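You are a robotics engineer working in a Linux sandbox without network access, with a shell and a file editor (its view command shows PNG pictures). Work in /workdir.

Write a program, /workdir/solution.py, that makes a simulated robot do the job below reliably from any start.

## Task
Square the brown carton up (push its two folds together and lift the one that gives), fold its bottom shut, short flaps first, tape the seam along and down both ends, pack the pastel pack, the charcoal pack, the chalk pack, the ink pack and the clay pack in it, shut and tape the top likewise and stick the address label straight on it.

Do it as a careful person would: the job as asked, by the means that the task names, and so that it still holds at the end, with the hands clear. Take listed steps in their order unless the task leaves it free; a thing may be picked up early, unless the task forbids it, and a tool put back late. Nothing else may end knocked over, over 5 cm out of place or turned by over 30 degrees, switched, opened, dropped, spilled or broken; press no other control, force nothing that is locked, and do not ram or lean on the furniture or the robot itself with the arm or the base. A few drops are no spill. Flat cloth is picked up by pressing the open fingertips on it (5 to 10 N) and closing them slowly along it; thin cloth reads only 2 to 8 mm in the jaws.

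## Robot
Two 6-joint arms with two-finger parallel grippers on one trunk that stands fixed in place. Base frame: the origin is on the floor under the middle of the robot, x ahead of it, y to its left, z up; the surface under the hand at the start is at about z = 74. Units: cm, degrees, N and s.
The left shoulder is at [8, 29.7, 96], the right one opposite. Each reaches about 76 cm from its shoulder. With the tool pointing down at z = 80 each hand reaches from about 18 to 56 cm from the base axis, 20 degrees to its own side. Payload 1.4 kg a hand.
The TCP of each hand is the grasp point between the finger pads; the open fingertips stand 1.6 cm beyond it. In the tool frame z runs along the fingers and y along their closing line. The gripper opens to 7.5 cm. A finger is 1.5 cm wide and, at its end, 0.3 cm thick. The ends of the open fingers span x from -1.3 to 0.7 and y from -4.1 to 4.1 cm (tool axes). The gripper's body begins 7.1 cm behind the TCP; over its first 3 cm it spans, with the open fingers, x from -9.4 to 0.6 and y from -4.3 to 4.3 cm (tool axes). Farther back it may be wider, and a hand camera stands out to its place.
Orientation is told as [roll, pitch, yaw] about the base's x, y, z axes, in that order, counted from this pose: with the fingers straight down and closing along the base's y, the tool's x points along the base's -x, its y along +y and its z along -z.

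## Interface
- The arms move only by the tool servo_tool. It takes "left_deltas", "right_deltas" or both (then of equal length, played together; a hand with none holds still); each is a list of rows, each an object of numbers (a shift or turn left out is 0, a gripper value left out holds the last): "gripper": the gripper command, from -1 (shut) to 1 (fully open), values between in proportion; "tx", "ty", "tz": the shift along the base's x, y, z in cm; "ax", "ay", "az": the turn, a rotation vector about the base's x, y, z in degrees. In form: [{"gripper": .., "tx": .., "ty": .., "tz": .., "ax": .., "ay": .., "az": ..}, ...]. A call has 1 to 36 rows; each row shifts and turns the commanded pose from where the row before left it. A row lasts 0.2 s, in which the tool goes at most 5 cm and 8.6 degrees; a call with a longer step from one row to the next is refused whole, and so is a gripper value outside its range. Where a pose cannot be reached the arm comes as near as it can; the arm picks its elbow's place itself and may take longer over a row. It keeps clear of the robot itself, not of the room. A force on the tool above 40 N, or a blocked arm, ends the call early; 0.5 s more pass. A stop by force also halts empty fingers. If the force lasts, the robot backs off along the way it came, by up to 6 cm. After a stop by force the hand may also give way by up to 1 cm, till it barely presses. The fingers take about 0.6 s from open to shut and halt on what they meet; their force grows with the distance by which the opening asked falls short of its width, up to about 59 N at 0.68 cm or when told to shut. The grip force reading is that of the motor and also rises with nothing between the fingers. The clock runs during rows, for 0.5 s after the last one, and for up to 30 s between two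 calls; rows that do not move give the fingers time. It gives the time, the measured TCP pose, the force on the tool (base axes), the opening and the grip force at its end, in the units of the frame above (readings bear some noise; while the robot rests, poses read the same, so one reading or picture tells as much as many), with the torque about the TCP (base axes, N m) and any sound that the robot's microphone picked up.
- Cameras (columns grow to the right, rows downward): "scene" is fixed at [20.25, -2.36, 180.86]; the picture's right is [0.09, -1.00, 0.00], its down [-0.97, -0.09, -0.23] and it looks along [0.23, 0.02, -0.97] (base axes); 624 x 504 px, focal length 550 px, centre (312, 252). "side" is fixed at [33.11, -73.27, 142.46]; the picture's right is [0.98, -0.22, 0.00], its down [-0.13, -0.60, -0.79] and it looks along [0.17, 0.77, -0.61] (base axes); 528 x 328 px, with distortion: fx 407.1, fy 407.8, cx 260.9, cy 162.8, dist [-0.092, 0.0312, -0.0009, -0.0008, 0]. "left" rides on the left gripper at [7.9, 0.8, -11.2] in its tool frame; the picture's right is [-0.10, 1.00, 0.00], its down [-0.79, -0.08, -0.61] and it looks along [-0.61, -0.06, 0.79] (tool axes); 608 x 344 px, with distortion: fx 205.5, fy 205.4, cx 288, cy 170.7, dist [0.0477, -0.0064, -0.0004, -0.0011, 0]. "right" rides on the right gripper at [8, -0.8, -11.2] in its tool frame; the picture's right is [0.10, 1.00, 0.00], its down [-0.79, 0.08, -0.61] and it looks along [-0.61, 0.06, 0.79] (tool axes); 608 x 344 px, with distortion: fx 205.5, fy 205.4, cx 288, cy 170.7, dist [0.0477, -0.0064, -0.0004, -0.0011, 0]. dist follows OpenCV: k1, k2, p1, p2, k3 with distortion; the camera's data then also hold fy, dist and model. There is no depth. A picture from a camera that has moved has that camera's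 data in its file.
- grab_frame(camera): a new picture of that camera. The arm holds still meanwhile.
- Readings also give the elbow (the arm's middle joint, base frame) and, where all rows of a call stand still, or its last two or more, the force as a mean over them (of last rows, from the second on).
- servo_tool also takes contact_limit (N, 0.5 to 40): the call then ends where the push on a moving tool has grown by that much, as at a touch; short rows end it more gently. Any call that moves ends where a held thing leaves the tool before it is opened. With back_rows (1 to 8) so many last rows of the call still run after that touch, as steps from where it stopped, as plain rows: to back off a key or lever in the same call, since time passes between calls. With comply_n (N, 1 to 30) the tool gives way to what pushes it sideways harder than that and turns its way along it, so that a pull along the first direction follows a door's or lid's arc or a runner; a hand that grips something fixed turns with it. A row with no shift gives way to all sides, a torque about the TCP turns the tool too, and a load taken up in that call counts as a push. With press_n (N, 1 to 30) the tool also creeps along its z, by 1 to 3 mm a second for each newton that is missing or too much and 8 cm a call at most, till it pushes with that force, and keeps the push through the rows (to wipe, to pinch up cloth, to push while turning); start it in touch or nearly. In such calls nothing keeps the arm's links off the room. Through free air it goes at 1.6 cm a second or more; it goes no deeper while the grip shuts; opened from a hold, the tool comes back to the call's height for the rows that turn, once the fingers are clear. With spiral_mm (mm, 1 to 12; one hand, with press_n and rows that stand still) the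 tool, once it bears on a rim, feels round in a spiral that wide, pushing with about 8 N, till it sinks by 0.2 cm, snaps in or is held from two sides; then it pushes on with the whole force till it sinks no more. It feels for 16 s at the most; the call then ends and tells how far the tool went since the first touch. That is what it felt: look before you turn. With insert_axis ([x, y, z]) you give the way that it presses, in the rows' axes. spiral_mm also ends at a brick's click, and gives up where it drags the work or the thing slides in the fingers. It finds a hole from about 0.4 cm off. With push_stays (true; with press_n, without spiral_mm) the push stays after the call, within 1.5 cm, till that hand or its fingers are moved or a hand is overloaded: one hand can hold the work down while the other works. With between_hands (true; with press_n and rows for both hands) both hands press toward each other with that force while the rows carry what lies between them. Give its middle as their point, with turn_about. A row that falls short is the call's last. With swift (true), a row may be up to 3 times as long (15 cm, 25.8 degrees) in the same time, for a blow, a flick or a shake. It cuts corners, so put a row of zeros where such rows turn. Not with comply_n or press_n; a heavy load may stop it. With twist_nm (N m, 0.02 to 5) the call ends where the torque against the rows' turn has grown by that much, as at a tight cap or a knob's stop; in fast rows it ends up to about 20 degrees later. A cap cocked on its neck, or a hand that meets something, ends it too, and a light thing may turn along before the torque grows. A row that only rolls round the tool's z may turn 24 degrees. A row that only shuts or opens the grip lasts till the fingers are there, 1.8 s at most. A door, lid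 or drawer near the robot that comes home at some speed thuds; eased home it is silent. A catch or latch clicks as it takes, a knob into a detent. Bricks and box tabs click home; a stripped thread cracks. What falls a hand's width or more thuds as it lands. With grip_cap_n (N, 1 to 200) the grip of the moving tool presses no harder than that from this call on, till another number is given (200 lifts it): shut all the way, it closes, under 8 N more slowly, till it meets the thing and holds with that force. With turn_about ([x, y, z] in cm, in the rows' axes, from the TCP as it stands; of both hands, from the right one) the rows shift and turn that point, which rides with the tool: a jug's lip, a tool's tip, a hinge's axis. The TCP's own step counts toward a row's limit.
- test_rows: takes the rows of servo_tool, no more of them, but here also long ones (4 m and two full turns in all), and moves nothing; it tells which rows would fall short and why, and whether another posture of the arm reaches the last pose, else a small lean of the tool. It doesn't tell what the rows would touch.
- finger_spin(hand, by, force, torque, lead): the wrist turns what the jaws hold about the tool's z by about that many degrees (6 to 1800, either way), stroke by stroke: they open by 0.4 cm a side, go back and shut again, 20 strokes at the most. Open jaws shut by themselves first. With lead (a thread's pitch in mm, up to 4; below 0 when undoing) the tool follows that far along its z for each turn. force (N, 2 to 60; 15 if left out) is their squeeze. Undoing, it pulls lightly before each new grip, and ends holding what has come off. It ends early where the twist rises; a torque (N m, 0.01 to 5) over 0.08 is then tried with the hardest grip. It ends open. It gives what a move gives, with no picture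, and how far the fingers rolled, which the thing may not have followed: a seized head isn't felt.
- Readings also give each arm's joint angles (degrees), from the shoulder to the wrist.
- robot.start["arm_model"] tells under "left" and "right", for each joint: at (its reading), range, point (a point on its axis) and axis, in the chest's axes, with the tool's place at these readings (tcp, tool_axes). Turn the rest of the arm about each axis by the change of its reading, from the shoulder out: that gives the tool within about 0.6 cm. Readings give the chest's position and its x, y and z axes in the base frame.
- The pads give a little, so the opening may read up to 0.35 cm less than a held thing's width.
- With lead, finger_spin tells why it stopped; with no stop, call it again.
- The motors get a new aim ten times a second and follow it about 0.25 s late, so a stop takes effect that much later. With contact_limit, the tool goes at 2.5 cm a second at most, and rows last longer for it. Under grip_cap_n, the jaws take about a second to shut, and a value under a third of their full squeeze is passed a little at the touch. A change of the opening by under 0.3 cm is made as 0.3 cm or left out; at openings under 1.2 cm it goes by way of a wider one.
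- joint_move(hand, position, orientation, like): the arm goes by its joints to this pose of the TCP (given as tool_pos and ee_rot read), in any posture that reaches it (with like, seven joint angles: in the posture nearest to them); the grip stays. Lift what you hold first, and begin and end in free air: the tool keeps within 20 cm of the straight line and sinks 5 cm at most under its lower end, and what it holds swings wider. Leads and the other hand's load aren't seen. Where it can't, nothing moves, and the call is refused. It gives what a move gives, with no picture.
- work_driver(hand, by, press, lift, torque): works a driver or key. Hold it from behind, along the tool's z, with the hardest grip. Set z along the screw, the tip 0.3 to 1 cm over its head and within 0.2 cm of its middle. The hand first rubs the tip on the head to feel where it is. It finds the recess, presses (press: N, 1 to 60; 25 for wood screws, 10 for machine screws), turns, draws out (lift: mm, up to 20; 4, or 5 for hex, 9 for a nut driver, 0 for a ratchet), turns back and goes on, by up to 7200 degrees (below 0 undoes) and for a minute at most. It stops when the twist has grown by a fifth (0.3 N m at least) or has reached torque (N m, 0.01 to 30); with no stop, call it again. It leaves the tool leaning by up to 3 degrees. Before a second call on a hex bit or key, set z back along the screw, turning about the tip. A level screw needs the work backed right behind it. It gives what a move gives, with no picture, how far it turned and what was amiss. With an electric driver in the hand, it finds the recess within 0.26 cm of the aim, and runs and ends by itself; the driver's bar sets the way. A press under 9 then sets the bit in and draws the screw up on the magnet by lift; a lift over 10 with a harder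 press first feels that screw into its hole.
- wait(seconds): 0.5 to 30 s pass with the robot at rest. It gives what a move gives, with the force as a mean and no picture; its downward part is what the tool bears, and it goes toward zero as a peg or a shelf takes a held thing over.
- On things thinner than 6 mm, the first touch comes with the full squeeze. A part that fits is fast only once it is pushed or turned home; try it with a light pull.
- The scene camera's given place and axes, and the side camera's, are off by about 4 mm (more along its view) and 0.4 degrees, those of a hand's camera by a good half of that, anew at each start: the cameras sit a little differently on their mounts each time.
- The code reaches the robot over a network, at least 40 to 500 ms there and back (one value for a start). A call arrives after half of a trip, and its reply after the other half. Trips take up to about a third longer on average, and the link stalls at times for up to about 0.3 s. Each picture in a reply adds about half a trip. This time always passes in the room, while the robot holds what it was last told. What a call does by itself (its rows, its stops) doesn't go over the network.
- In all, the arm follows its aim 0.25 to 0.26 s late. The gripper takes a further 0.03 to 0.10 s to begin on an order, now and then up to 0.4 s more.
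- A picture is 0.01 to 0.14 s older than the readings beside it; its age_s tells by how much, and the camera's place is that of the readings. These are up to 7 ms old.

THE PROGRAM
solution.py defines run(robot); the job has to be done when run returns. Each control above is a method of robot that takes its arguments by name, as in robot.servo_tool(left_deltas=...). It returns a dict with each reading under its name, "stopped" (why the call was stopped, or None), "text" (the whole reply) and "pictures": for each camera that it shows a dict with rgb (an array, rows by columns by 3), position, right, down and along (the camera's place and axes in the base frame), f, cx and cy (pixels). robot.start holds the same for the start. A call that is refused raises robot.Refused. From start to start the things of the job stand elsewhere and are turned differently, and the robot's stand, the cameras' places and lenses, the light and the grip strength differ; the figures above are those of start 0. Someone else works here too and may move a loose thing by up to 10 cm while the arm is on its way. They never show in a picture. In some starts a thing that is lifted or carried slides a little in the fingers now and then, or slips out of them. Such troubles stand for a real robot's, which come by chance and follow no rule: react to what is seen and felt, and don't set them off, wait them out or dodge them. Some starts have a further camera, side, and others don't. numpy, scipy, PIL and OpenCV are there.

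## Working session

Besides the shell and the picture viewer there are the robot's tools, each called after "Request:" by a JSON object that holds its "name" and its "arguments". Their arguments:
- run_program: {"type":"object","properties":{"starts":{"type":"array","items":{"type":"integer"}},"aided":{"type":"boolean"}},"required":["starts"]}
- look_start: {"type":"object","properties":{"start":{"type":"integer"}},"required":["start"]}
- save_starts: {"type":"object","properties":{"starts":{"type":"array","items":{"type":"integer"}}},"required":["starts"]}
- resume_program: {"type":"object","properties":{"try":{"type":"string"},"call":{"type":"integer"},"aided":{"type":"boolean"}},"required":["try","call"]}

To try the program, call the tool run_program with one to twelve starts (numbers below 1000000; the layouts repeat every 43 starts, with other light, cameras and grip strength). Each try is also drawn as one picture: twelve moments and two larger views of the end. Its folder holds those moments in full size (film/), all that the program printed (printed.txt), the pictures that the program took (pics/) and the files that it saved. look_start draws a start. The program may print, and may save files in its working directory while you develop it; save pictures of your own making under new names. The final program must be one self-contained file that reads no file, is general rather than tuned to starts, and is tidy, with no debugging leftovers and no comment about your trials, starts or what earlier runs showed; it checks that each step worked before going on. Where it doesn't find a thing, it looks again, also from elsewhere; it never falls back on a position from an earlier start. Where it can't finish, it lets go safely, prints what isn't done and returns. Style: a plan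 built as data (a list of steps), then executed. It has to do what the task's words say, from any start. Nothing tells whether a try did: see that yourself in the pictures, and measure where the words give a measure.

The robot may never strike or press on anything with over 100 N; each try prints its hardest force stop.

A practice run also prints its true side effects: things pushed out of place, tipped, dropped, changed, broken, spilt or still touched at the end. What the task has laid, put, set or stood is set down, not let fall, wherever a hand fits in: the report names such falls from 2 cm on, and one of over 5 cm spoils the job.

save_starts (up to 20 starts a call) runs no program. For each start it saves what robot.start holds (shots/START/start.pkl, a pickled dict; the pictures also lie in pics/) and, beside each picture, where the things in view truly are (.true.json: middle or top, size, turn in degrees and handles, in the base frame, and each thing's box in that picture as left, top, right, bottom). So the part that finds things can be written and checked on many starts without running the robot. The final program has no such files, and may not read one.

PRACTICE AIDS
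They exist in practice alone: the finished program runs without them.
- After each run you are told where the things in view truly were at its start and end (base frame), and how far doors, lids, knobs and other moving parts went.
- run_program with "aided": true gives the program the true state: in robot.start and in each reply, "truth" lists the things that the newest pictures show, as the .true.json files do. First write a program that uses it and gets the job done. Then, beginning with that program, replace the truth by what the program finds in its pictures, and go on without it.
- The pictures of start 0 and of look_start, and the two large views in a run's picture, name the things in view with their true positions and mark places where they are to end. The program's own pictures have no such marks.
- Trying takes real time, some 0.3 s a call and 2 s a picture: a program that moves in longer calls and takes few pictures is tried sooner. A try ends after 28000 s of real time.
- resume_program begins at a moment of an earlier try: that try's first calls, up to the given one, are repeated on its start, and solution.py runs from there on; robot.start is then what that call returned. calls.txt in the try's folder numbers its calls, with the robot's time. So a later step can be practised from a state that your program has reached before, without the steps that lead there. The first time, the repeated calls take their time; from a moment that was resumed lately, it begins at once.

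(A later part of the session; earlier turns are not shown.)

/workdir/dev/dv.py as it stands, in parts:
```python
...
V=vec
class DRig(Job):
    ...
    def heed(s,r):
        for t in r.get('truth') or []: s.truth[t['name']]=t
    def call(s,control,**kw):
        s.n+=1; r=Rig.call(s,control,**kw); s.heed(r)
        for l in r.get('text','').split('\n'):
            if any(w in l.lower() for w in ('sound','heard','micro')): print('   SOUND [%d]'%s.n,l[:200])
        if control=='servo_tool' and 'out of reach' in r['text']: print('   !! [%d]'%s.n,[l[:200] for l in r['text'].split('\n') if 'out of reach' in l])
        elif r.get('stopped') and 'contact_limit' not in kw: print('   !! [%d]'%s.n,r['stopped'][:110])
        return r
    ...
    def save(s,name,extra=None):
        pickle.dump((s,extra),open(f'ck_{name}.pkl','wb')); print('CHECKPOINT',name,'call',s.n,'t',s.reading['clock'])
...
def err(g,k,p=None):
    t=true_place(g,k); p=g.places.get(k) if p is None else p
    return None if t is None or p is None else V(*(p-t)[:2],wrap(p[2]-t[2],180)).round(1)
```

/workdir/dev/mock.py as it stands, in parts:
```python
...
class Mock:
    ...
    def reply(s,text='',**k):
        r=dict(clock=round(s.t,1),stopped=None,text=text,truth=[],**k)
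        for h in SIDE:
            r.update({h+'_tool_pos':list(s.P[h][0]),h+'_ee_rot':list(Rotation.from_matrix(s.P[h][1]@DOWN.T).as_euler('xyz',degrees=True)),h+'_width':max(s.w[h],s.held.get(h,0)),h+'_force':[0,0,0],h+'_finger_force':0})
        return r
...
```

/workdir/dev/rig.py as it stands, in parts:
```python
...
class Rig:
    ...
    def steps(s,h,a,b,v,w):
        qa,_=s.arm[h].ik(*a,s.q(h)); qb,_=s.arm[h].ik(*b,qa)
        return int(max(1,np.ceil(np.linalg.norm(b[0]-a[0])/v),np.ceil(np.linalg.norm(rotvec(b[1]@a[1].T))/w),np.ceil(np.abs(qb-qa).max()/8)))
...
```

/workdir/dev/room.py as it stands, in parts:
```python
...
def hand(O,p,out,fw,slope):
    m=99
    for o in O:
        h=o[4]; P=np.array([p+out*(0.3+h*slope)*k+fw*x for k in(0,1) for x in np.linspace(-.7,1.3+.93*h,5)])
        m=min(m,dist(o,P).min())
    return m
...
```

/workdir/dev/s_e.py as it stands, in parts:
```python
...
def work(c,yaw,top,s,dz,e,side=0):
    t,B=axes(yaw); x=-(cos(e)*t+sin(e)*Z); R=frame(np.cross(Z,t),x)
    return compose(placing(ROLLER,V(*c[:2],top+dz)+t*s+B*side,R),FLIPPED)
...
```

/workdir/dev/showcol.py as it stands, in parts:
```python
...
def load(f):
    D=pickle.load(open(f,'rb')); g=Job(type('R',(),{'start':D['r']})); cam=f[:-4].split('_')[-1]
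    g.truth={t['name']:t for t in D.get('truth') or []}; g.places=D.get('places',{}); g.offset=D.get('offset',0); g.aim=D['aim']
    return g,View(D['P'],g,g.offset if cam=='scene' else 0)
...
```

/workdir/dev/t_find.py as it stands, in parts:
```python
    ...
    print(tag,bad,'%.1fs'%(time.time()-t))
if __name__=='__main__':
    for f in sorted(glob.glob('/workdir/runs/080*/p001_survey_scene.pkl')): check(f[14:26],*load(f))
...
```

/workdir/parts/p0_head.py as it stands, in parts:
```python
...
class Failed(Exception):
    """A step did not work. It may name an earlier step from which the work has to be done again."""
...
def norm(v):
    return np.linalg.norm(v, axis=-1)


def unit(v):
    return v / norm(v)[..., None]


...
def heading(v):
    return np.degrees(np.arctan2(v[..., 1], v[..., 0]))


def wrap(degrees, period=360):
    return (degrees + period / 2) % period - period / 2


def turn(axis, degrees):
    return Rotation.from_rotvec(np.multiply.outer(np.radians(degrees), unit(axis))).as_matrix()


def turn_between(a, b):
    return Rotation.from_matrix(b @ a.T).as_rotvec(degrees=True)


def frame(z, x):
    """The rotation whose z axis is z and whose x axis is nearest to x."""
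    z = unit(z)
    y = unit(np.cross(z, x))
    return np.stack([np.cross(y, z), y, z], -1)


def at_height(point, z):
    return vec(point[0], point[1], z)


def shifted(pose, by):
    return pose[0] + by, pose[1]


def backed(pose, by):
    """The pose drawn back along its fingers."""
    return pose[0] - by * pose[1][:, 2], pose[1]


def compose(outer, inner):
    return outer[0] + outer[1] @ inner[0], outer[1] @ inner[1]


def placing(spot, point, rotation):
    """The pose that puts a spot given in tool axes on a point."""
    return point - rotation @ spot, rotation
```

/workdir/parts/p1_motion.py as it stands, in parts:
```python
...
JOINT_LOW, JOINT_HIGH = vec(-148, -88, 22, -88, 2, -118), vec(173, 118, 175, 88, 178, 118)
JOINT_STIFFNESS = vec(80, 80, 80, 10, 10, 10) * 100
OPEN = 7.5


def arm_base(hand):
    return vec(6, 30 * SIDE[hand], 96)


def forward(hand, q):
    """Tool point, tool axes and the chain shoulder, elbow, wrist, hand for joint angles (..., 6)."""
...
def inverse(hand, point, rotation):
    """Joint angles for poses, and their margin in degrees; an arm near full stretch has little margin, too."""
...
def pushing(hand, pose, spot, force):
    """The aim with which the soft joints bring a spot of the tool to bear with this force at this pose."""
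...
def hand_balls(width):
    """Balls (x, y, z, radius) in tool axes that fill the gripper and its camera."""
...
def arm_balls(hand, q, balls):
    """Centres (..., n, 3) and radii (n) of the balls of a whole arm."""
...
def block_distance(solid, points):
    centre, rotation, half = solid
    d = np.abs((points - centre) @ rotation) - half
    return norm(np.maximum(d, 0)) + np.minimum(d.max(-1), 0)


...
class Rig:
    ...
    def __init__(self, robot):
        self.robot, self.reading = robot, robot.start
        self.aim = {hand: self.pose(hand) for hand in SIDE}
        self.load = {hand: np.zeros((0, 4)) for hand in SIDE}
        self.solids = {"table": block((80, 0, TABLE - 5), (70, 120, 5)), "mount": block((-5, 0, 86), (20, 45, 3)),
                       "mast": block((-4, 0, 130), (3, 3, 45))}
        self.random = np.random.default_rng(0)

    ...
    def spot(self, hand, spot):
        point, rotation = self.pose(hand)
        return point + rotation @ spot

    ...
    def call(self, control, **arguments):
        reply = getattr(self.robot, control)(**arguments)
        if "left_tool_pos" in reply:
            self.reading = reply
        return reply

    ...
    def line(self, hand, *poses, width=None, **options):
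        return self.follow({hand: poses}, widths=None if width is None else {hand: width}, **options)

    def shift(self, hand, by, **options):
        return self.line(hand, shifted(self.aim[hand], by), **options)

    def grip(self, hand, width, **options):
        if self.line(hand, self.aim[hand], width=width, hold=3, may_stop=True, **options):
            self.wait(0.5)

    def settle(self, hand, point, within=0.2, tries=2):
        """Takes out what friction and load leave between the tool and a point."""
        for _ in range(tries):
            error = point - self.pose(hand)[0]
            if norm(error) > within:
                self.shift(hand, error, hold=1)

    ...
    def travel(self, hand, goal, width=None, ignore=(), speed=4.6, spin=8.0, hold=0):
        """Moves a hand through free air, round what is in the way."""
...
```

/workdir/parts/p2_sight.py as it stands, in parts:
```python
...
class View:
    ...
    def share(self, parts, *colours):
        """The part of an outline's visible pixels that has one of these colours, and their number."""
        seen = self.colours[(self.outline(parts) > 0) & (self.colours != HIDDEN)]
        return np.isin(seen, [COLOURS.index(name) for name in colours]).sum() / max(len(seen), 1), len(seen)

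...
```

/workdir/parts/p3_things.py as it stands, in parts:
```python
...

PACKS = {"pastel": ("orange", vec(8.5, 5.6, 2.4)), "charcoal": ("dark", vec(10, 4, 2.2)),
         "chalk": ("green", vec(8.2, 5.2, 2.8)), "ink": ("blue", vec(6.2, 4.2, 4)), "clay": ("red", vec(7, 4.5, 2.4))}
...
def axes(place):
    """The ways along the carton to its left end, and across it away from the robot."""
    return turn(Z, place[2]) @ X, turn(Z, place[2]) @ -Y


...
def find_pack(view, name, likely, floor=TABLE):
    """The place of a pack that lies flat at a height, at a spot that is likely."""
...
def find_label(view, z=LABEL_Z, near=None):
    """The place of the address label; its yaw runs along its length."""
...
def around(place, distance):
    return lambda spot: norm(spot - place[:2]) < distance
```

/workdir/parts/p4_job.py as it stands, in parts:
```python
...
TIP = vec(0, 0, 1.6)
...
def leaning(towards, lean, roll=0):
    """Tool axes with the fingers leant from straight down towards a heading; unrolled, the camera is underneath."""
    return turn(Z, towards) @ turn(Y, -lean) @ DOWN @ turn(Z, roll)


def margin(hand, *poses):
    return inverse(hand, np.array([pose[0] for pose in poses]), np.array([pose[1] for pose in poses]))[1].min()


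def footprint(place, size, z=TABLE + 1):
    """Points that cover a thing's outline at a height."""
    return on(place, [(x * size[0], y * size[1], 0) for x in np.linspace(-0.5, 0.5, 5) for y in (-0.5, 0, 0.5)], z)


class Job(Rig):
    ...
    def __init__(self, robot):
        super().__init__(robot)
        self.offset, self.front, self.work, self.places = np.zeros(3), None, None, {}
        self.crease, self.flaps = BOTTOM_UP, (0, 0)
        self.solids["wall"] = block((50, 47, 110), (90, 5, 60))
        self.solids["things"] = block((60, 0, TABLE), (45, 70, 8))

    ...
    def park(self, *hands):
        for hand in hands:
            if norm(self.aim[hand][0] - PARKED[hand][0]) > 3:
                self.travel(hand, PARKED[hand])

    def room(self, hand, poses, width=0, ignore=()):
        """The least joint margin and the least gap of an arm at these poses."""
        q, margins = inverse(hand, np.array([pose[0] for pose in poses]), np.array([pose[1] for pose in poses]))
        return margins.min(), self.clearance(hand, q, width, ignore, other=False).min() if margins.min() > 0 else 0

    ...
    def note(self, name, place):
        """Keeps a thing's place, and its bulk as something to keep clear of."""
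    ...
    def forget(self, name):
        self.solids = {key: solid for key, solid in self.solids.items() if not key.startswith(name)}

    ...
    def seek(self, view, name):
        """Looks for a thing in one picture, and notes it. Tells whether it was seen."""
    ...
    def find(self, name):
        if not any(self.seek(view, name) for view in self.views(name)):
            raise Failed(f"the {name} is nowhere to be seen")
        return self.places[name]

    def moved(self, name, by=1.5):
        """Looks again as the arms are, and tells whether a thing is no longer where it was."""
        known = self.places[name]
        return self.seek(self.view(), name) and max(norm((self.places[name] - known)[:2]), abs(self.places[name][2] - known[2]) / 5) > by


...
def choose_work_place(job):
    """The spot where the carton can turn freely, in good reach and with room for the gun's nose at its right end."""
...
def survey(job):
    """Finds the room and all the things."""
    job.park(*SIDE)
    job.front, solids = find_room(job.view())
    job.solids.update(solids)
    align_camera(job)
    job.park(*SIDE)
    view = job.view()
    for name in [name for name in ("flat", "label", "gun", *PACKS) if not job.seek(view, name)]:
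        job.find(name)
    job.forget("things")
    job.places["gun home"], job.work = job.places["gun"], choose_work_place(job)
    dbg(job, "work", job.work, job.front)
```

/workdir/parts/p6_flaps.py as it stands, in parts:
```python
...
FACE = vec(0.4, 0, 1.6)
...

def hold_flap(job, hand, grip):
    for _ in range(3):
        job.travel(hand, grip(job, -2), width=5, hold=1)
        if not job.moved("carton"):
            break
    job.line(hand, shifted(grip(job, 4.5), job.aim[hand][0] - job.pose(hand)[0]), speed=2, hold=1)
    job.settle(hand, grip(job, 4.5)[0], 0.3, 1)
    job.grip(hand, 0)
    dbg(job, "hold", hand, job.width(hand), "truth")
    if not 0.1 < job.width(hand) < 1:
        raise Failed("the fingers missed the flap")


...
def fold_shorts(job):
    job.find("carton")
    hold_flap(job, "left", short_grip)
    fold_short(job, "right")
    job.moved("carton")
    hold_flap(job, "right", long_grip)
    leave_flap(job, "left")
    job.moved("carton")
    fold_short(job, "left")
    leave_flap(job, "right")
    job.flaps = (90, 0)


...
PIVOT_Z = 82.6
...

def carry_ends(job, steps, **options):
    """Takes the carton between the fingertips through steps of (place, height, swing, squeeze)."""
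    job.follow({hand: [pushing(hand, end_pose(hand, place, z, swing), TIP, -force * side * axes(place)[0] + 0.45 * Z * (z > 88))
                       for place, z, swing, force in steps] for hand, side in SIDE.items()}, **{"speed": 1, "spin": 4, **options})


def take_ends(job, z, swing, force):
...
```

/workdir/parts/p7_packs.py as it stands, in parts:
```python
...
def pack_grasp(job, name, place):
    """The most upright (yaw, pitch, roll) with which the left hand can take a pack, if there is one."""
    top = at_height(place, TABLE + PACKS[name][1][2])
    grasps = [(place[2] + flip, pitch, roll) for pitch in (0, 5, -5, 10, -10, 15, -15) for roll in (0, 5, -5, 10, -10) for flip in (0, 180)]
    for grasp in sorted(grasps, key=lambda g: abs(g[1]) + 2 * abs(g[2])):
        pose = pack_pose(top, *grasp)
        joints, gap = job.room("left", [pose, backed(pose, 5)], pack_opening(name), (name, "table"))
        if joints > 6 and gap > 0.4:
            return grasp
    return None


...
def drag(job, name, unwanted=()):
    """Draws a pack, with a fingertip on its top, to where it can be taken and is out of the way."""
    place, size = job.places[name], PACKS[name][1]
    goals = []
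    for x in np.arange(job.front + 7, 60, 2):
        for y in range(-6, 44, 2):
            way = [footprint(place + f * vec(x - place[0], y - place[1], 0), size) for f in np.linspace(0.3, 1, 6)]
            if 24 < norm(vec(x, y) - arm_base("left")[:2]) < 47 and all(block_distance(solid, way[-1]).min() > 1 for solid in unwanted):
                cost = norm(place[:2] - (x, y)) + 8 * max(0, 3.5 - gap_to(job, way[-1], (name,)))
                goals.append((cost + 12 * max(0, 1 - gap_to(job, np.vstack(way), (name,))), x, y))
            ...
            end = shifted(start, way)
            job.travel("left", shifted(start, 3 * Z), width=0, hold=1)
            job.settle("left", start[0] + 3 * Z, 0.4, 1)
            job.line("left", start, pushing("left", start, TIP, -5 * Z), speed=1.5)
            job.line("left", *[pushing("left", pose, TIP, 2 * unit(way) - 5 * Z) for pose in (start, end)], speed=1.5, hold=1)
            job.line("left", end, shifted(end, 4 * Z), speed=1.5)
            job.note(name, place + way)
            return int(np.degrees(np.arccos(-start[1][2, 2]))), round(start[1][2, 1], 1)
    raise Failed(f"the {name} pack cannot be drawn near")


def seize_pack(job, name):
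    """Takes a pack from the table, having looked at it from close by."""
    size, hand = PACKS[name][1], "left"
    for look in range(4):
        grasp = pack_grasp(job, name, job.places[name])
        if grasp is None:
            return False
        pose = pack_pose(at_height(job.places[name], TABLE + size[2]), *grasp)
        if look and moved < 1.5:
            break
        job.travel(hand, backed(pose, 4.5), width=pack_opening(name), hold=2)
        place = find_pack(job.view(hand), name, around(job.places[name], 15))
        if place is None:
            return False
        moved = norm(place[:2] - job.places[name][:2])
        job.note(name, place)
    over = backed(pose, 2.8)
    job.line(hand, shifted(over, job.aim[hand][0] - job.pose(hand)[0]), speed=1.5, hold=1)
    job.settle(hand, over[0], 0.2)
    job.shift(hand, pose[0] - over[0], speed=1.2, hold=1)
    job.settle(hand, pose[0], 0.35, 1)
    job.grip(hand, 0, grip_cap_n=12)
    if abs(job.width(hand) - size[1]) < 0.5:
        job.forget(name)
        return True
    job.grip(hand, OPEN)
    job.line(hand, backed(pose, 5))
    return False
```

```bash
cd /workdir; mv parts/p7_packs.py /tmp/p7_old.py
cat > parts/p7_tape.py <<'E'


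# ---------------------------------------------------------------- the tape gun; a grasp is the hand's pose in the gun's axes

PLAIN = (vec(1.5, 0, -0.8), DOWN)
REVERSED = (vec(5, 0, -0.8), turn(Y, -25) @ np.diag([1.0, -1.0, -1.0]))
GUN_BALLS = np.array([(*ROLL, 5.5), (23.3, -3, 1.3, 1.8), (23.3, -3, -1.3, 1.8), (19.5, 0, 0, 2.7)] + [(x, 0, 0, 1.5) for x in (-5, -2, 1, 4)])


def gun_grip(place, grasp, up=0):
    return compose((at_height(place, GUN_Z + up), turn(Z, place[2])), grasp)


def in_hand(grasp, points):
    return (points - grasp[0]) @ grasp[1]


def carrying(pose, grasp, weight=4.5, force=0 * Z):
    """The aim that makes up for the gun's weight and pushes its roller with a force."""
    loads = ((GUN_WEIGHT_AT, weight * Z), (ROLLER, force))
    q = sum(inverse("right", *pushing("right", pose, in_hand(grasp, spot), load))[0] for spot, load in loads) - inverse("right", *pose)[0]
    return forward("right", np.clip(q, JOINT_LOW + 1, JOINT_HIGH - 1))[:2]


def take_gun(job, grasp):
    job.find("gun")
    for _ in range(3):
        known = job.places["gun"]
        job.travel("right", gun_grip(known, grasp, 6), width=6, hold=2)
        if not job.seek(job.view("right"), "gun"):
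            job.seek(job.view(), "gun")
        if norm((job.places["gun"] - known)[:2]) < 2.5:
            break
    over, pose = (gun_grip(job.places["gun"], grasp, up) for up in (4, 0))
    if margin("right", over, pose) < 0:
        over, pose = (gun_grip((*job.places["gun"][:2], known[2]), grasp, up) for up in (4, 0))
    job.line("right", over, hold=1)
    job.settle("right", over[0], 0.3, 1)
    job.shift("right", -4 * Z, speed=1.5, hold=1)
    job.settle("right", pose[0], 0.25)
    job.grip("right", 0, grip_cap_n=200)
    dbg(job, "gun taken", job.width("right"), "truth")
    if not 1.7 < job.width("right") < 2.7:
        raise Failed("the fingers missed the gun's handle")
    job.forget("gun")
    job.grasp, job.load["right"] = grasp, np.c_[in_hand(grasp, GUN_BALLS[:, :3]), GUN_BALLS[:, 3]]
    job.line("right", *[carrying(shifted(pose, up * Z), grasp) for up in (2.5, 7)], speed=1.5)


def put_gun(job, place):
    job.travel("right", carrying(gun_grip(place, job.grasp, 7), job.grasp))
    job.line("right", carrying(gun_grip(place, job.grasp, 2.5), job.grasp), speed=1.5)
    job.line("right", gun_grip(place, job.grasp, 0.2), speed=0.6, hold=1)
    job.grip("right", 6)
    job.load["right"] = NO_LOAD
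    job.note("gun", place)
    job.line("right", gun_grip(place, job.grasp, 7))


def choose_gun_place(job):
    """A place beside the work where the gun lies turned so far that the hand can take it either way round."""
    def cost(place):
        centres = on(place, GUN_BALLS[:, :3], GUN_Z)
        gap = min((block_distance(job.solids[name], centres) - GUN_BALLS[:, 3]).min() for name in ("cloth", "feeder"))
        gap = min(gap, (norm(centres[:, :2] - job.work) - GUN_BALLS[:, 3]).min() - 16, centres[0, 0] - job.front - 4, place[0] - job.front)
        return 0.1 * norm((place - job.places["gun home"]) * (1, 1, 0.3)) + 3 * max(0, 3 - gap)

    def strain(place):
        rooms = [job.room("right", [gun_grip(place, grasp, up) for up in (0, 8)], 6, ("table", "gun")) for grasp in (PLAIN, REVERSED)]
        return sum(0.5 * max(0, 14 - joints) + 3 * max(0, 1.5 - gap) for joints, gap in rooms)

    best, least = None, np.inf
    places = [vec(x, y, yaw) for x in range(20, 54, 2) for y in range(-52, -24, 2) for yaw in range(25, 95, 7)]
    for value, place in sorted(((cost(place), place) for place in places), key=lambda item: item[0]):
        if value < least and value + strain(place) < least:
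            best, least = place, value + strain(place)
    dbg(job, "gun place", best, least, cost(best))
    return best


def turn_gun(job):
    """Lays the gun so that the hand can take it the way that taping needs."""
    job.places["gun rest"] = choose_gun_place(job)
    take_gun(job, PLAIN)
    put_gun(job, job.places["gun rest"])


def return_gun(job):
    home = job.places["gun home"]
    take_gun(job, PLAIN)
    put_gun(job, home)
    job.park("right")
    error = job.find("gun") - home
    if norm(error[:2]) > 3 or abs(wrap(error[2])) > 15:
        raise Failed("the gun is not back at its place")


def seam_pose(job, up, s=7):
    along = axes(job.places["carton"])[0]
    return placing(FACE, at_height(job.places["carton"], job.crease + LID + up) + s * along, frame(-sin(40) * along - cos(40) * Z, along))


def hold_seam(job):
    """Presses both long flaps flat with the open fingers of the left hand."""
    for _ in range(3):
        job.travel("left", seam_pose(job, 8), width=OPEN, hold=1)
        if not job.moved("carton"):
            break
    job.line("left", seam_pose(job, 4.5), hold=1)
    job.settle("left", seam_pose(job, 4.5)[0])
    for up, force, width in ((3, 6, OPEN), (2, 10, 6), (1, 13, 4.5), (0, 18, 4)):
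        job.line("left", pushing("left", seam_pose(job, up), FACE, -force * Z), width=width, speed=1)
    dbg(job, "seam", job.spot("left", FACE)[2] - job.crease - LID, "truth")
    if abs(job.spot("left", FACE)[2] - job.crease - LID) > 2:
        raise Failed("the long flaps would not lie flat")
    job.flaps = (90, 90)
    job.note("carton", job.places["carton"])
    job.moved("carton")


class Roller:
    """Guides the gun's roller in the plane of the seam: s along it from the carton's middle, up from the lid."""

    def __init__(self, job):
        self.job, self.aside = job, 0
        self.origin = at_height(job.places["carton"], job.crease + LID)
        self.along, self.across = axes(job.places["carton"])

    def aim(self, s, up, tilt, ahead=0, lift=0):
        point = self.origin + s * self.along + up * Z + self.aside * self.across
        gun = placing(ROLLER, point, frame(-self.across, -cos(tilt) * self.along - sin(tilt) * Z))
        return carrying(compose(gun, REVERSED), REVERSED, 2.5, ahead * self.along + lift * Z)

    def go(self, *steps, speed=0.8):
        """Goes through steps of (s, up, the gun's tilt, force ahead, force up), and tells where the roller is."""
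        self.job.line("right", *[self.aim(*step) for step in steps], speed=speed, spin=4)
        at = self.job.spot("right", in_hand(REVERSED, ROLLER)) - self.origin
        self.aside = np.clip(self.aside - 0.5 * at @ self.across, -2.5, 2.5)
        dbg(self.job, "roller", vec(*steps[-1]), vec(at @ self.along, at[2], at @ self.across), "roller")
        return at @ self.along, at[2]


def tape_up_first_end(job, roller):
    job.travel("right", roller.aim(-18, -2.5, 70), hold=2)
    low = -8.7 - roller.go((-17.5, -2.5, 70))[1]
    wall, up = roller.go((-16.5, low, 70), (-12.6, low, 70, 3), (-12.6, low, 70, 7))
    for height in np.arange(up + 2, 5, 1.2):
        s, up = roller.go((wall, height, 70, 5 if up < -2.5 else 3.5, 3))
        if s > wall + 1:
            break
    roller.go((wall + 2.2, 1.2, 68, 0, -1), (wall + 2.2, 1.2, 68, 0, -5))
    for s in np.linspace(wall + 2.2, -4, 4)[1:]:
        roller.go((s, 1.2, 66, 0.5, -5))


def anchor_pose(job, up, aside=3):
    place = job.places["carton"]
    return placing(TIP, at_height(place, job.crease + LID + 0.4 + up) + aside * axes(place)[1], leaning(place[2] + 120, 50, 270))


def tape_down_second_end(job, roller):
    job.line("left", seam_pose(job, 0.3), seam_pose(job, 3, 9), seam_pose(job, 4, 15), speed=1.5)
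    job.shift("left", vec(3, 14, 0))
    for s in (-1, 2.5, 6):
        roller.go((s, 1.2, 60 - 2 * s, 0.5, -5))
    job.travel("left", anchor_pose(job, 3), width=0, hold=1)
    job.settle("left", anchor_pose(job, 3)[0], 0.3, 1)
    job.line("left", anchor_pose(job, 0), pushing("left", anchor_pose(job, 0), TIP, -18 * Z), speed=1.5)
    edge, level = roller.go((7, 1.2, 38, 0, -5))
    for goal in np.arange(7.8, 17, 0.8):
        s, up = roller.go((goal, 1.2, 38, 0, -5))
        if up < level - 1:
            break
        edge = s
    roller.go((edge + 1.6, 1.2, 38))
    roller.go((edge + 0.9, 0, 38, -4), (edge + 0.9, 0, 38, -10))
    for up in (-2, -4, -5.5):
        roller.go((edge + 0.9, up, 38, -10))
    roller.go((edge + 0.9, -5.5, 55, -7))
    roller.go((edge + 7, -3, 60), (edge + 9, 7, 55), speed=2)
    job.line("left", anchor_pose(job, 0), anchor_pose(job, 5, 8), speed=2)
    job.shift("left", vec(0, 12, 2))


def tape(job):
    take_gun(job, REVERSED)
    job.find("carton")
    hold_seam(job)
    roller = Roller(job)
    tape_up_first_end(job, roller)
    tape_down_second_end(job, roller)
    put_gun(job, job.places["gun rest"])
    place, view = job.find("carton"), job.view()
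    lanes = [[footprint((*on(place, (s, 0, 0))[:2], place[2]), (4, 2), job.crease + LID)] for s in (-8, -4, 0, 4, 8)]
    shares = [view.share(lane, "orange") for lane in lanes]
    dbg(job, "tape", vec(*[share for share, _ in shares]), "truth")
    if any(share < 0.6 and count > 20 for share, count in shares):
        raise Failed("the tape does not cover the seam")
E
cat > parts/p8_packs.py <<'E'


# ---------------------------------------------------------------- the packs

PAD = vec(-0.3, 0, 0.9)
# Two stacks in the middle, clear of the short flaps' swing: how far across, the height of what is beneath, and the turn.
BERTHS = {"pastel": (3.7, 74.8, 0), "charcoal": (-3.7, 74.8, 0), "chalk": (-3.7, 77, 0), "ink": (3.7, 77.2, 0), "clay": (-3, 79.8, 90)}


def pack_pose(top, yaw, pitch=0, roll=0):
    return placing(PAD, top - Z, turn(Z, yaw) @ turn(X, roll) @ turn(Y, -pitch) @ DOWN)


def pack_opening(name):
    return min(PACKS[name][1][1] + 2.6, OPEN)


def pack_grasp(job, name, place):
    """The most upright (yaw, pitch, roll) with which the left hand can take a pack, if there is one."""
    top = at_height(place, TABLE + PACKS[name][1][2])
    grasps = [(place[2] + flip, pitch, roll) for pitch in (0, 5, -5, 10, -10, 15, -15) for roll in (0, 5, -5, 10, -10) for flip in (0, 180)]
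    for grasp in sorted(grasps, key=lambda g: abs(g[1]) + 2 * abs(g[2])):
        pose = pack_pose(top, *grasp)
        joints, gap = job.room("left", [pose, backed(pose, 5)], pack_opening(name), (name, "table"))
        if joints > 4 and gap > 0.4:
            return grasp
    return None


def drag(job, name):
    """Draws a pack, with a fingertip on its top, to where it can be taken and is out of the way."""
    place, size = job.places[name], PACKS[name][1]
    goals = []
    for x in np.arange(job.front + 7, 60, 2):
        for y in range(-6, 44, 2):
            way = [footprint(place + f * vec(x - place[0], y - place[1], 0), size) for f in np.linspace(0.3, 1, 6)]
            if 24 < norm(vec(x, y) - arm_base("left")[:2]) < 47 and norm(way[-1][:, :2] - job.work).min() > 16:
                cost = norm(place[:2] - (x, y)) + 8 * max(0, 3.5 - job.gap(way[-1], name))
                goals.append((cost + 12 * max(0, 1 - job.gap(np.vstack(way), name)), x, y))
    top, outward = at_height(place, TABLE + size[2]), heading(at_height(place, 0) - arm_base("left"))

    def free(pose):
        joints, gap = job.room("left", [pose, shifted(pose, 3 * Z)], 0, (name,))
        return joints > 5 and gap > 0.4

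    holds = [placing(TIP, top - inward * turn(Z, outward) @ X, leaning(outward + aside, lean, roll)) for inward in (0, 1.2)
             for lean in (10, 20, 30, 40, 47, 54, 60, 66) for aside in (0, 30, -30, 70) for roll in (0, 90, -90)]
    holds = [pose for pose in holds if free(pose)]
    for _, x, y in sorted(goals)[:80] if holds else ():
        way = vec(x - place[0], y - place[1], 0)
        start = next((pose for pose in holds if free(shifted(pose, way))), None)
        if start and pack_grasp(job, name, place + way):
            job.travel("left", shifted(start, 3 * Z), width=0, hold=1)
            if job.seek_near(name) > 1.5:
                return
            start = shifted(start, (job.places[name] - place) * (1, 1, 0) - 0.3 * unit(way))
            end = shifted(start, way + unit(way))
            job.settle("left", start[0] + 3 * Z, 0.3, 1)
            job.line("left", start, pushing("left", start, TIP, -5 * Z), speed=1.5)
            job.line("left", *[pushing("left", pose, TIP, 2 * unit(way) - 5 * Z) for pose in (start, end)], speed=1.5, hold=1)
            job.line("left", end, shifted(end, 4 * Z), speed=1.5)
            dbg(job, "dragged", name, place, way, np.degrees(np.arccos(-start[1][2, 2])))
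            job.note(name, place + way)
            job.seek_near(name)
            return
    raise Failed(f"the {name} pack cannot be drawn near")


def clear_work_place(job):
    for name in PACKS:
        for _ in range(3):
            if norm(footprint(job.places[name], PACKS[name][1])[:, :2] - job.work).min() < 12.5:
                drag(job, name)


def seize(job, name):
    """Takes a pack from the table, having looked at it from close by."""
    size, pose = PACKS[name][1], None
    for _ in range(8):
        grasp = pack_grasp(job, name, job.places[name])
        if grasp is None:
            pose = drag(job, name)
            continue
        looked, pose = pose, pack_pose(at_height(job.places[name], TABLE + size[2]), *grasp)
        if looked and norm(looked[0] - pose[0]) < 1.5 and norm(turn_between(looked[1], pose[1])) < 20:
            break
        job.travel("left", backed(pose, 4.5), width=pack_opening(name), hold=2)
        job.seek_near(name)
    else:
        raise Failed(f"the {name} pack cannot be reached")
    over = backed(pose, 2.8)
    job.line("left", shifted(over, job.aim["left"][0] - job.pose("left")[0]), speed=1.5, hold=1)
    job.settle("left", over[0], 0.2)
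    job.shift("left", pose[0] - over[0], speed=1.2, hold=1)
    job.settle("left", pose[0], 0.35, 1)
    job.grip("left", 0, grip_cap_n=12)
    if abs(job.width("left") - size[1]) > 0.5:
        raise Failed(f"the fingers missed the {name} pack")
    place = find_pack(job.view("left"), name, around(job.places[name], 6))
    point, rotation = job.pose("left")
    offset = 0 if place is None else (at_height(place, point[2]) - point - rotation @ PAD) @ unit(rotation[:, 0] * (1, 1, 0))
    dbg(job, "seized", name, grasp, job.width("left"), offset, "pack")
    job.forget(name)
    job.load["left"] = np.array([(x * size[0], 0, size[2] / 2, 2.8) for x in (-0.25, 0.25)])
    job.line("left", backed(job.aim["left"], 5), speed=2)
    return np.clip(offset, -1, 1)


def reachable(pose):
    """The pose, tipped away from the left shoulder as far as the arm needs to reach it."""
    axis = np.cross(pose[0] - arm_base("left"), Z)
    tipped = [placing(PAD, pose[0] + pose[1] @ PAD, turn(axis, angle) @ pose[1]) for angle in range(0, 40, 2)]
    return next((option for option in tipped if margin("left", option) > 3), tipped[-1])


def stow(job, name, offset):
    """Lowers the pack in the hand to its berth. The hand's body goes in first, then its camera."""
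    size, (aside, floor, twist) = PACKS[name][1], BERTHS[name]
    top, roll = floor + size[2], 0 if twist else 10 * np.sign(aside)

    def pose(s, b, z, rolled=0):
        place = job.places["carton"]
        along, across = axes(place)
        return reachable(pack_pose(at_height(place, z) + s * along + b * across, place[2] + twist - 180, 0, rolled))

    entry, s = ((0, aside), 0) if twist else ((1.5, 0.3 * aside), np.clip(-offset, -0.8, 0.4))
    for _ in range(3):
        job.travel("left", pose(*entry, 94.5 + size[2]), hold=1)
        if not job.moved("carton"):
            break
    job.line("left", pose(*entry, 91), pose(*entry, 86.5), speed=2, hold=1)
    job.settle("left", pose(*entry, 86.5)[0], 0.3, 1)
    lag = (job.aim["left"][0] - job.pose("left")[0]) * (1, 1, 0)
    way = [] if twist else [pose(*entry, 84.2), pose(-0.8, entry[1], 83.6), pose(s, aside, max(82, top + 1.3), roll)]
    way.append(pose(s, aside, top + 1.2, roll))
    job.line("left", *[shifted(step, lag) for step in way], speed=1.2, spin=5, hold=1)
    job.settle("left", way[-1][0], 0.3, 1)
    job.shift("left", -1.5 * Z, speed=0.7, hold=1)
    high = job.pose("left")[0][2] - way[-1][0][2] + 1.2
    dbg(job, "stowed", name, high, job.force("left"), "pack")
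    if high < 1.8:
        job.grip("left", size[1] + 0.9)
        job.load["left"] = NO_LOAD
    out = backed((job.pose("left")[0], way[-1][1]), 3.2)
    job.line("left", out, *([] if twist else [pose(-0.3, entry[1], max(84, top + 3.5))]), pose(*entry, 87), pose(*entry, 97), speed=2)
    if high >= 1.8:
        raise Failed("the hand did not get down into the carton")


def pack(job, name):
    job.find(name)
    job.find("carton")
    stow(job, name, seize(job, name))
    job.travel("left", (vec(26, 26, 97), turn(Z, -30) @ DOWN))
    carton = job.find("carton")
    place = find_pack(job.view(), name, around(carton, 9), BERTHS[name][1])
    dbg(job, "berth", name, None if place is None else (at_height(place, 0) - at_height(carton, 0)) @ np.array(axes(carton)).T, "pack")
    job.places[name] = place
E
cat > parts/p9_plan.py <<'E'


# ---------------------------------------------------------------- the label

LABEL_YAW, LABEL_ASIDE = 80, -2.8


def label_pose(edge, yaw, depth, pitch, skew):
    """The pose that holds a label so deep from the middle of its near edge, with the hand skewed in the label's plane."""
    ahead = turn(Z, yaw) @ X
    rotation = frame(cos(pitch) * ahead - sin(pitch) * Z, -Z) @ turn(Z, 90) @ turn(Y, skew)
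    return placing(0.8 * Z, edge + (depth - 0.8) * ahead, rotation)


def take_label(job):
    """Draws the label off its feeder by the end that stands over. Tells the hand's skew."""
    place = job.find("label")
    edge, ahead = on(place, (-LABEL[0] / 2, 0, 0), LABEL_Z), turn(Z, place[2]) @ X
    lid = on(job.places["carton"], (-LABEL[0] / 2, 0, 2), UPRIGHT)

    def mark(skew):
        poses = [label_pose(edge, place[2], depth, 28, skew) for depth in (-2, 1.7)]
        joints, gap = job.room("right", poses, 4.5, ("feeder",))
        return min(joints, margin("right", label_pose(lid, LABEL_YAW, 1.7, 30, skew)), 12) + 3 * min(gap, 2) - 0.1 * abs(skew)

    skew = max(range(-35, 36, 5), key=mark)
    before, at = (label_pose(edge, place[2], depth, 28, skew) for depth in (-2, 1.7))
    job.travel("right", before, width=4.5, hold=1)
    job.settle("right", before[0])
    job.shift("right", at[0] - before[0], speed=1, hold=1)
    job.settle("right", at[0])
    job.grip("right", 0, grip_cap_n=200)
    job.line("right", shifted(at, 9 * (Z - ahead)), speed=1, hold=1)
    job.load["right"] = np.array([(x, 0, z, 1.5) for x in (-2.5, 2.5) for z in (3, 7, 10)])
    dbg(job, "label taken", skew, mark(skew), job.width("right"), "label")
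    return skew


def stick_label(job):
    skew = take_label(job)
    place, top = job.find("carton"), UPRIGHT + LID
    along, across = axes(place)
    centre = at_height(place, top) + LABEL_ASIDE * across

    def held(s, up):
        return label_pose(centre + s * along + up * Z, place[2], 1.7, 30, skew)

    def finger(s, up, b=0):
        return placing(TIP, centre + s * along + b * across + up * Z, leaning(-60, 40))

    def press(s, b=0):
        job.line("left", finger(s, 1.5, b), speed=1.5)
        job.line("left", finger(s, 0, b), pushing("left", finger(s, 0, b), TIP, -8 * Z), speed=1, hold=3)

    job.travel("right", held(-3.5, 10), hold=1)
    job.settle("right", held(-3.5, 10)[0])
    job.line("right", held(-3.5, 6.5), held(-5.2, 3.5), held(-5.7, 1.2), speed=1, hold=1)
    job.settle("right", held(-5.7, 1.2)[0], 0.3, 1)
    job.load["right"] = NO_LOAD
    dbg(job, "label down", "label")
    job.travel("left", finger(4, 4), width=0, hold=1)
    press(4)
    job.line("right", held(-5.7, 1.8), width=1.6, hold=3)
    job.line("right", held(-8.5, 2.2), speed=0.6)
    job.line("right", held(-12.5, 3), held(-16, 6), speed=1.5)
    job.line("left", finger(4, 2))
    for s, b in ((1.3, 0), (-1.3, 0), (-4, 0)):
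        press(s, b)
        job.line("left", finger(s, 2, b))
    job.line("left", finger(-4, 8))
    job.park(*SIDE)
    dbg(job, "label stuck", find_label(job.view(), top, place), "label")


# ---------------------------------------------------------------- the plan

PLAN = [
    ("look round", survey),
    ("clear the work place", clear_work_place),
    ("square the carton up", square),
    ("stand it bottom up", stand_up),
    ("fold the bottom's short flaps", fold_shorts),
    ("fold the bottom's long flaps", fold_longs),
    ("turn the bottom to the gun", steer, TAPING_YAW),
    ("lay the gun ready", turn_gun),
    ("tape the bottom", tape),
    ("turn the carton back", steer, 90),
    ("turn it over", turn_over),
    *[(f"pack the {name} pack", pack, name) for name in PACKS],
    ("fold the top's short flaps", fold_shorts),
    ("fold the top's long flaps", fold_longs),
    ("turn the top to the gun", steer, TAPING_YAW),
    ("tape the top", tape),
    ("put the gun back", return_gun),
    ("turn the top to the label", steer, LABEL_YAW),
    ("stick the label on", stick_label),
]
E
python3 - <<'E'
def sub(f,a,b,n=1):
    s=open(f).read(); assert s.count(a)>=1,(f,a); open(f,'w').write(s.replace(a,b) if n==0 else s.replace(a,b,n))
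sub('parts/p1_motion.py','OPEN = 7.5\n','OPEN, NO_LOAD = 7.5, np.zeros((0, 4))\n')
sub('parts/p1_motion.py','self.load = {hand: np.zeros((0, 4)) for hand in SIDE}','self.load = dict.fromkeys(SIDE, NO_LOAD)')
sub('parts/p4_job.py','''    def moved(self''','''    def seek_near(self, name):
        """Looks at a pack with the left hand's camera, else from elsewhere. Tells how far it is from where it was."""
        known = self.places[name]
        place = find_pack(self.view("left"), name, around(known, 15))
        dbg(self, "seek near", name, place)
        if place is None:
            self.find(name)
            return np.inf
        self.note(name, place)
        return norm((place - known)[:2])

    def moved(self''')
sub('parts/p4_job.py','self.crease, self.flaps = BOTTOM_UP, (0, 0)','self.crease, self.flaps, self.grasp = BOTTOM_UP, (0, 0), None')
sub('parts/p6_flaps.py','''    job.find("carton")
    place, goal = take_ends(job, PIVOT_Z, 20, 7), vec(*job.work, 90)
''','''    x = max(min(job.work[0], 40), job.front + 9)
    job.find("carton")
    place, goal = take_ends(job, PIVOT_Z, 20, 7), vec(x - 1, max(job.work[1], 1.5 * (x - 40)), 90)
''')
E
cat >> dev/dv.py <<'E'
def true_carton(g,T):
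    W={k:V(*T[n]['centre']) for k,n in (('f','brown carton'),('b','brown carton back wall'),('l','brown carton left wall'),('r','brown carton right wall')) if n in T}
    c=(W['f']+W['b'])/2 if 'f' in W and 'b' in W else (W['l']+W['r'])/2 if 'l' in W and 'r' in W else None
    sh=g.truth.get('brown carton left wall',{}).get('now',90); yaw=T['brown carton']['yaw']%180 if 'brown carton' in T else np.nan
    fl=' '.join('%s%s%d'%(k[13],k.split()[3][0],round(t['now'])) for k,t in sorted(T.items()) if k.endswith('flap') and abs(t['now'])>2.5)
    return c,yaw,sh,fl
def fmt(a): return '%.1f'%a if isinstance(a,(float,np.floating)) else str(a.round(1)) if isinstance(a,np.ndarray) else str([fmt(x) for x in a]).replace("'",'') if isinstance(a,(list,tuple)) else str(a)
def dbg(g,*a):
    if not isinstance(g,DRig): return
    key=a[-1] if isinstance(a[-1],str) and a[-1] in('truth','roller','pack','label') and len(a)>1 else None; s=' '.join(fmt(x) for x in (a[:-1] if key else a)); x=''
    try:
        if a[0] in('seek','seek near') and a[2] is not None:
            if a[1] in('carton','tube'):
                c,yaw,sh,fl=true_carton(g,g.last)
                if c is not None: x='err %s shear %d %s'%(fmt(V(*(a[2][:2]-c[:2]),wrap(a[2][2]-yaw,180))),sh,fl)
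            elif a[1] in('label','gun','flat',*PACKS): x='err %s'%err(g,a[1],a[2])
        if key and g.aided:
            g.call('grab_frame',camera='right' if key=='roller' else 'scene'); T=g.last
            if key=='truth': c,yaw,sh,fl=true_carton(g,T); x='| c %s yaw %.0f shear %.0f %s'%(fmt(c),yaw,sh,fl)
            if key=='roller' and 'red tape gun' in T:
                p=g.true_box; t,B=axes(p); G=T['red tape gun']; H=V(*G['handles'][0])-V(*p[:2],g.crease+LID); d=V(*G['centre'])-V(*G['handles'][0])
                z=complex(d@t,d[2]); z=z/abs(z)*np.sqrt(max(9.51**2-(d@B)**2,1))*np.exp(1j*np.radians(18.9))*23.76/9.51
                x='| true '+fmt(V(H@t+z.real,H[2]+z.imag,H@B+2.5*d@B,np.degrees(np.angle(-z))-8.47))
            if key in('pack','label'):
                if key=='pack': g.call('grab_frame',camera='left')
                t=g.truth[a[1]+' pack' if key=='pack' else 'address label']; p=g.true_box; A,B=axes(p); d=V(*t['centre'])-V(*p[:2],0)
                x='| s %.1f b %.1f z %s yaw %d tilt %d'%(d@A,d@B,t['foot_top_z'],wrap(t['yaw']+90-p[2],180),t['tilt'])
        if key=='roller': x+=' F '+fmt(g.force('right'))
    except Exception as e: x='?'+repr(e)
    print('[%d t%d]'%(g.n,g.reading['clock']),s,x)
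def run_plan(g,first=0,last=99):
    """dev executor: no retries, a checkpoint after each step"""
    for i,(words,step,*args) in list(enumerate(PLAN))[first:last+1]:
        g.tag='s%02d'%i; print('=====',i,words); step(g,*args); g.save('%02d'%i)
E
python3 - <<'E'
s=open('/workdir/dev/dv.py').read()
s=s.replace('''        for t in r.get('truth') or []: s.truth[t['name']]=t
''','''        for t in r.get('truth') or []: s.truth[t['name']]=t
        if r.get('pictures'):
            s.last={t['name']:t for t in r.get('truth') or []}; s.aided=bool(s.truth)
            if 'scene' in r['pictures'] and s.last:
                c,yaw,_,_=true_carton(s,s.last)
                if c is not None and yaw==yaw: s.true_box=V(*c[:2],yaw)
''')
open('/workdir/dev/dv.py','w').write(s)
E
cd dev; python3 -c "import dv"
```

```text
(no output)
```

```bash
cd /workdir/dev; cat > mock2.py <<'E'
"""kinematic dry run of the whole plan on the saved layouts: least joint margin, gap to solids and to the other arm per step"""
import dv, inspect
from mock import *
L=pickle.load(open('/workdir/dev/layouts.pkl','rb'))
dv.pushing=lambda h,pose,spot,f: pose
dv.find_pack=lambda *a: None; dv.find_label=lambda *a: None
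class FV:
    def share(s,*a): return 1,100
class MJob(dv.Job):
    def view(s,camera='scene'): return FV()
    def seek(s,view,name):
        p=s.places[name]
        if name in('tube','carton') and len(p)==3: p=np.r_[p,90]
        s.note(name,p); return True
    def seek_near(s,name): return 0
    def grip(s,h,width,**k):
        f=inspect.stack()[1]; s.robot.held[h]=0
        if width==0: s.robot.held[h]={'stand_up':.3,'hold_flap':.3,'take_gun':2.2,'take_label':0}.get(f.function) if f.function!='seize' else PACKS[f.frame.f_locals['name']][1][1]
        dv.Job.grip(s,h,width,**k)
    def play(s,paths,widths=None,hold=0,**k):
        fn=[f.function for f in inspect.stack()[1:7] if f.function not in('line','follow','shift','settle','grip','go','carry_ends','press','squeeze')]; fn=fn[0] if fn[0]!='travel' else fn[1]+'>'
        n=max(len(p) for p in paths.values()); Q={}
        for h in SIDE:
            P=paths.get(h,[s.aim[h]]); P=P+P[-1:]*(n-len(P)); Q[h]=inverse(h,np.array([p[0] for p in P]),np.array([p[1] for p in P]))
        W={h:(widths or {}).get(h,s.width(h)) for h in SIDE}
        B={h:arm_balls(h,Q[h][0],hand_balls(W[h])) for h in SIDE}
        s.rec('arm',fn,(norm(B['left'][0][:,:,None]-B['right'][0][:,None])-B['left'][1][:,None]-B['right'][1]).min())
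        for h in paths:
            s.rec('m'+h[0],fn,Q[h][1].min())
            for name,so in s.solids.items():
                if name in('table','carton') or name.startswith('gun') and fn in('take_gun','put_gun') or name in PACKS and fn in('seize','drag') or name=='feeder' and fn=='take_label': continue
                c,r=arm_balls(h,Q[h][0],np.vstack([hand_balls(W[h]),s.load[h]])); s.rec(name,fn,(block_distance(so,c)-r).min())
        try: return dv.Job.play(s,paths,widths,hold,**k)
        except dv.Failed:
            for h in paths: s.robot.P[h]=s.aim[h]=paths[h][-1]
            s.reading=s.robot.reply()
    def rec(s,k,fn,v):
        if v<{'arm':3.2,'ml':1,'mr':1}.get(k,0): key=fn+':'+k; s.bad[key]=min(s.bad.get(key,9),round(float(v),1))
def dry(n,first=1,last=99,verbose=False):
    m=Mock(n); g=MJob(m); g.bad={}; g.front,so,P=L[n]; g.solids.update(so); g.forget('things')
    for k,p in P.items(): g.note(k,p.copy())
    g.places['gun home'],g.work=g.places['gun'],dv.choose_work_place(g); g.park(*SIDE); out='%d f%.0f W%s'%(n,g.front,g.work.astype(int))
    for i,(words,step,*args) in list(enumerate(dv.PLAN))[first:last+1]:
        g.bad={}; t=m.t
        try: step(g,*args)
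        except dv.Failed as e: g.bad['FAIL']=str(e)[:50]; g.load=dict.fromkeys(SIDE,NO_LOAD)
        if step is dv.pack: g.forget(args[0])
        if verbose: print(i,words,round(m.t-t),g.bad)
        if g.bad: out+=' |%d '%i+' '.join('%s %s'%kv for kv in g.bad.items())
    print(out,'t%d'%m.t,flush=True); return g
if __name__=='__main__':
    a=sys.argv[1:]; last=int(os.environ.get('LAST',99))
    for n in map(int,a): dry(n,last=last,verbose=len(a)==1)
E
time python3 mock2.py 39
```

```text
1 clear the work place 0 {}
2 square the carton up 94 {'reach_folds:gun roll': -0.1, 'FAIL': 'neither fold gave'}Traceback (most recent call last):
  File "/workdir/dev/mock2.py", line 53, in <module>
    for n in map(int,a): dry(n,last=last,verbose=len(a)==1)
                         ~~~^^^^^^^^^^^^^^^^^^^^^^^^^^^^^^^
  File "/workdir/dev/mock2.py", line 45, in dry
    try: step(g,*args)
         ~~~~^^^^^^^^^
  File "/workdir/parts/p5_square.py", line 157, in stand_up
    place = job.places["tube"]
            ~~~~~~~~~~^^^^^^^^
KeyError: 'tube'

real	0m1.887s
user	0m1.895s
sys	0m0.155s
```

```bash
cd /workdir/dev; python3 - <<'E'
s=open('mock2.py').read()
s=s.replace('''    def grip(s,h''','''    def spot(s,h,spot):
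        p=dv.Job.spot(s,h,spot); f=inspect.stack()[1].function
        if f=='tip' and p[2]>84: p=p-2*Y
        if f=='go' and (p-V(*s.work,0))@axes(s.places['carton'])[0]>10.5 and p[2]>s.crease: p=p-3*Z
        if f=='go' and (p-V(*s.work,0))@axes(s.places['carton'])[0]<-12 and p[2]>s.crease+1: p=p+2*axes(s.places['carton'])[0]
        return p
    def grip(s,h''')
open('mock2.py','w').write(s)
E
time python3 mock2.py 39
```

```text
1 clear the work place 0 {}
2 square the carton up 59 {'reach_folds:gun roll': -0.1}
3 stand it bottom up 29 {}
4 fold the bottom's short flaps 79 {}
5 fold the bottom's long flaps 27 {'fold_longs:arm': 1.1}
6 turn the bottom to the gun 14 {}
7 lay the gun ready 18 {}
8 tape the bottom 98 {'tape_up_first_end:arm': 3.0, 'tape_down_second_end:arm': 2.8, 'tape_down_second_end:ml': -4.9}
9 turn the carton back 18 {'take_ends>:ml': -2.0}
10 turn it over 20 {}
11 pack the pastel pack 27 {}
12 pack the charcoal pack 27 {}
13 pack the chalk pack 38 {}
14 pack the ink pack 39 {}
15 pack the clay pack 36 {}
16 fold the top's short flaps 78 {}
17 fold the top's long flaps 25 {'fold_longs:arm': 1.1}
18 turn the top to the gun 17 {'steer:mount': -1.6, 'leave_ends:mount': -4.0}
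19 tape the top 97 {'tape_up_first_end:arm': 3.0, 'tape_down_second_end:arm': 2.8}
20 put the gun back 24 {}
21 turn the top to the label 18 {'take_ends>:mount': -3.6, 'take_ends:mount': -2.9, 'steer:mount': -1.2}
22 stick the label on 51 {}
39 f23 W[40  0] |2 reach_folds:gun roll -0.1 |5 fold_longs:arm 1.1 |8 tape_up_first_end:arm 3.0 tape_down_second_end:arm 2.8 tape_down_second_end:ml -4.9 |9 take_ends>:ml -2.0 |17 fold_longs:arm 1.1 |18 steer:mount -1.6 leave_ends:mount -4.0 |19 tape_up_first_end:arm 3.0 tape_down_second_end:arm 2.8 |21 take_ends>:mount -3.6 take_ends:mount -2.9 steer:mount -1.2 t846
real	0m11.728s
user	0m11.260s
sys	0m0.499s
```

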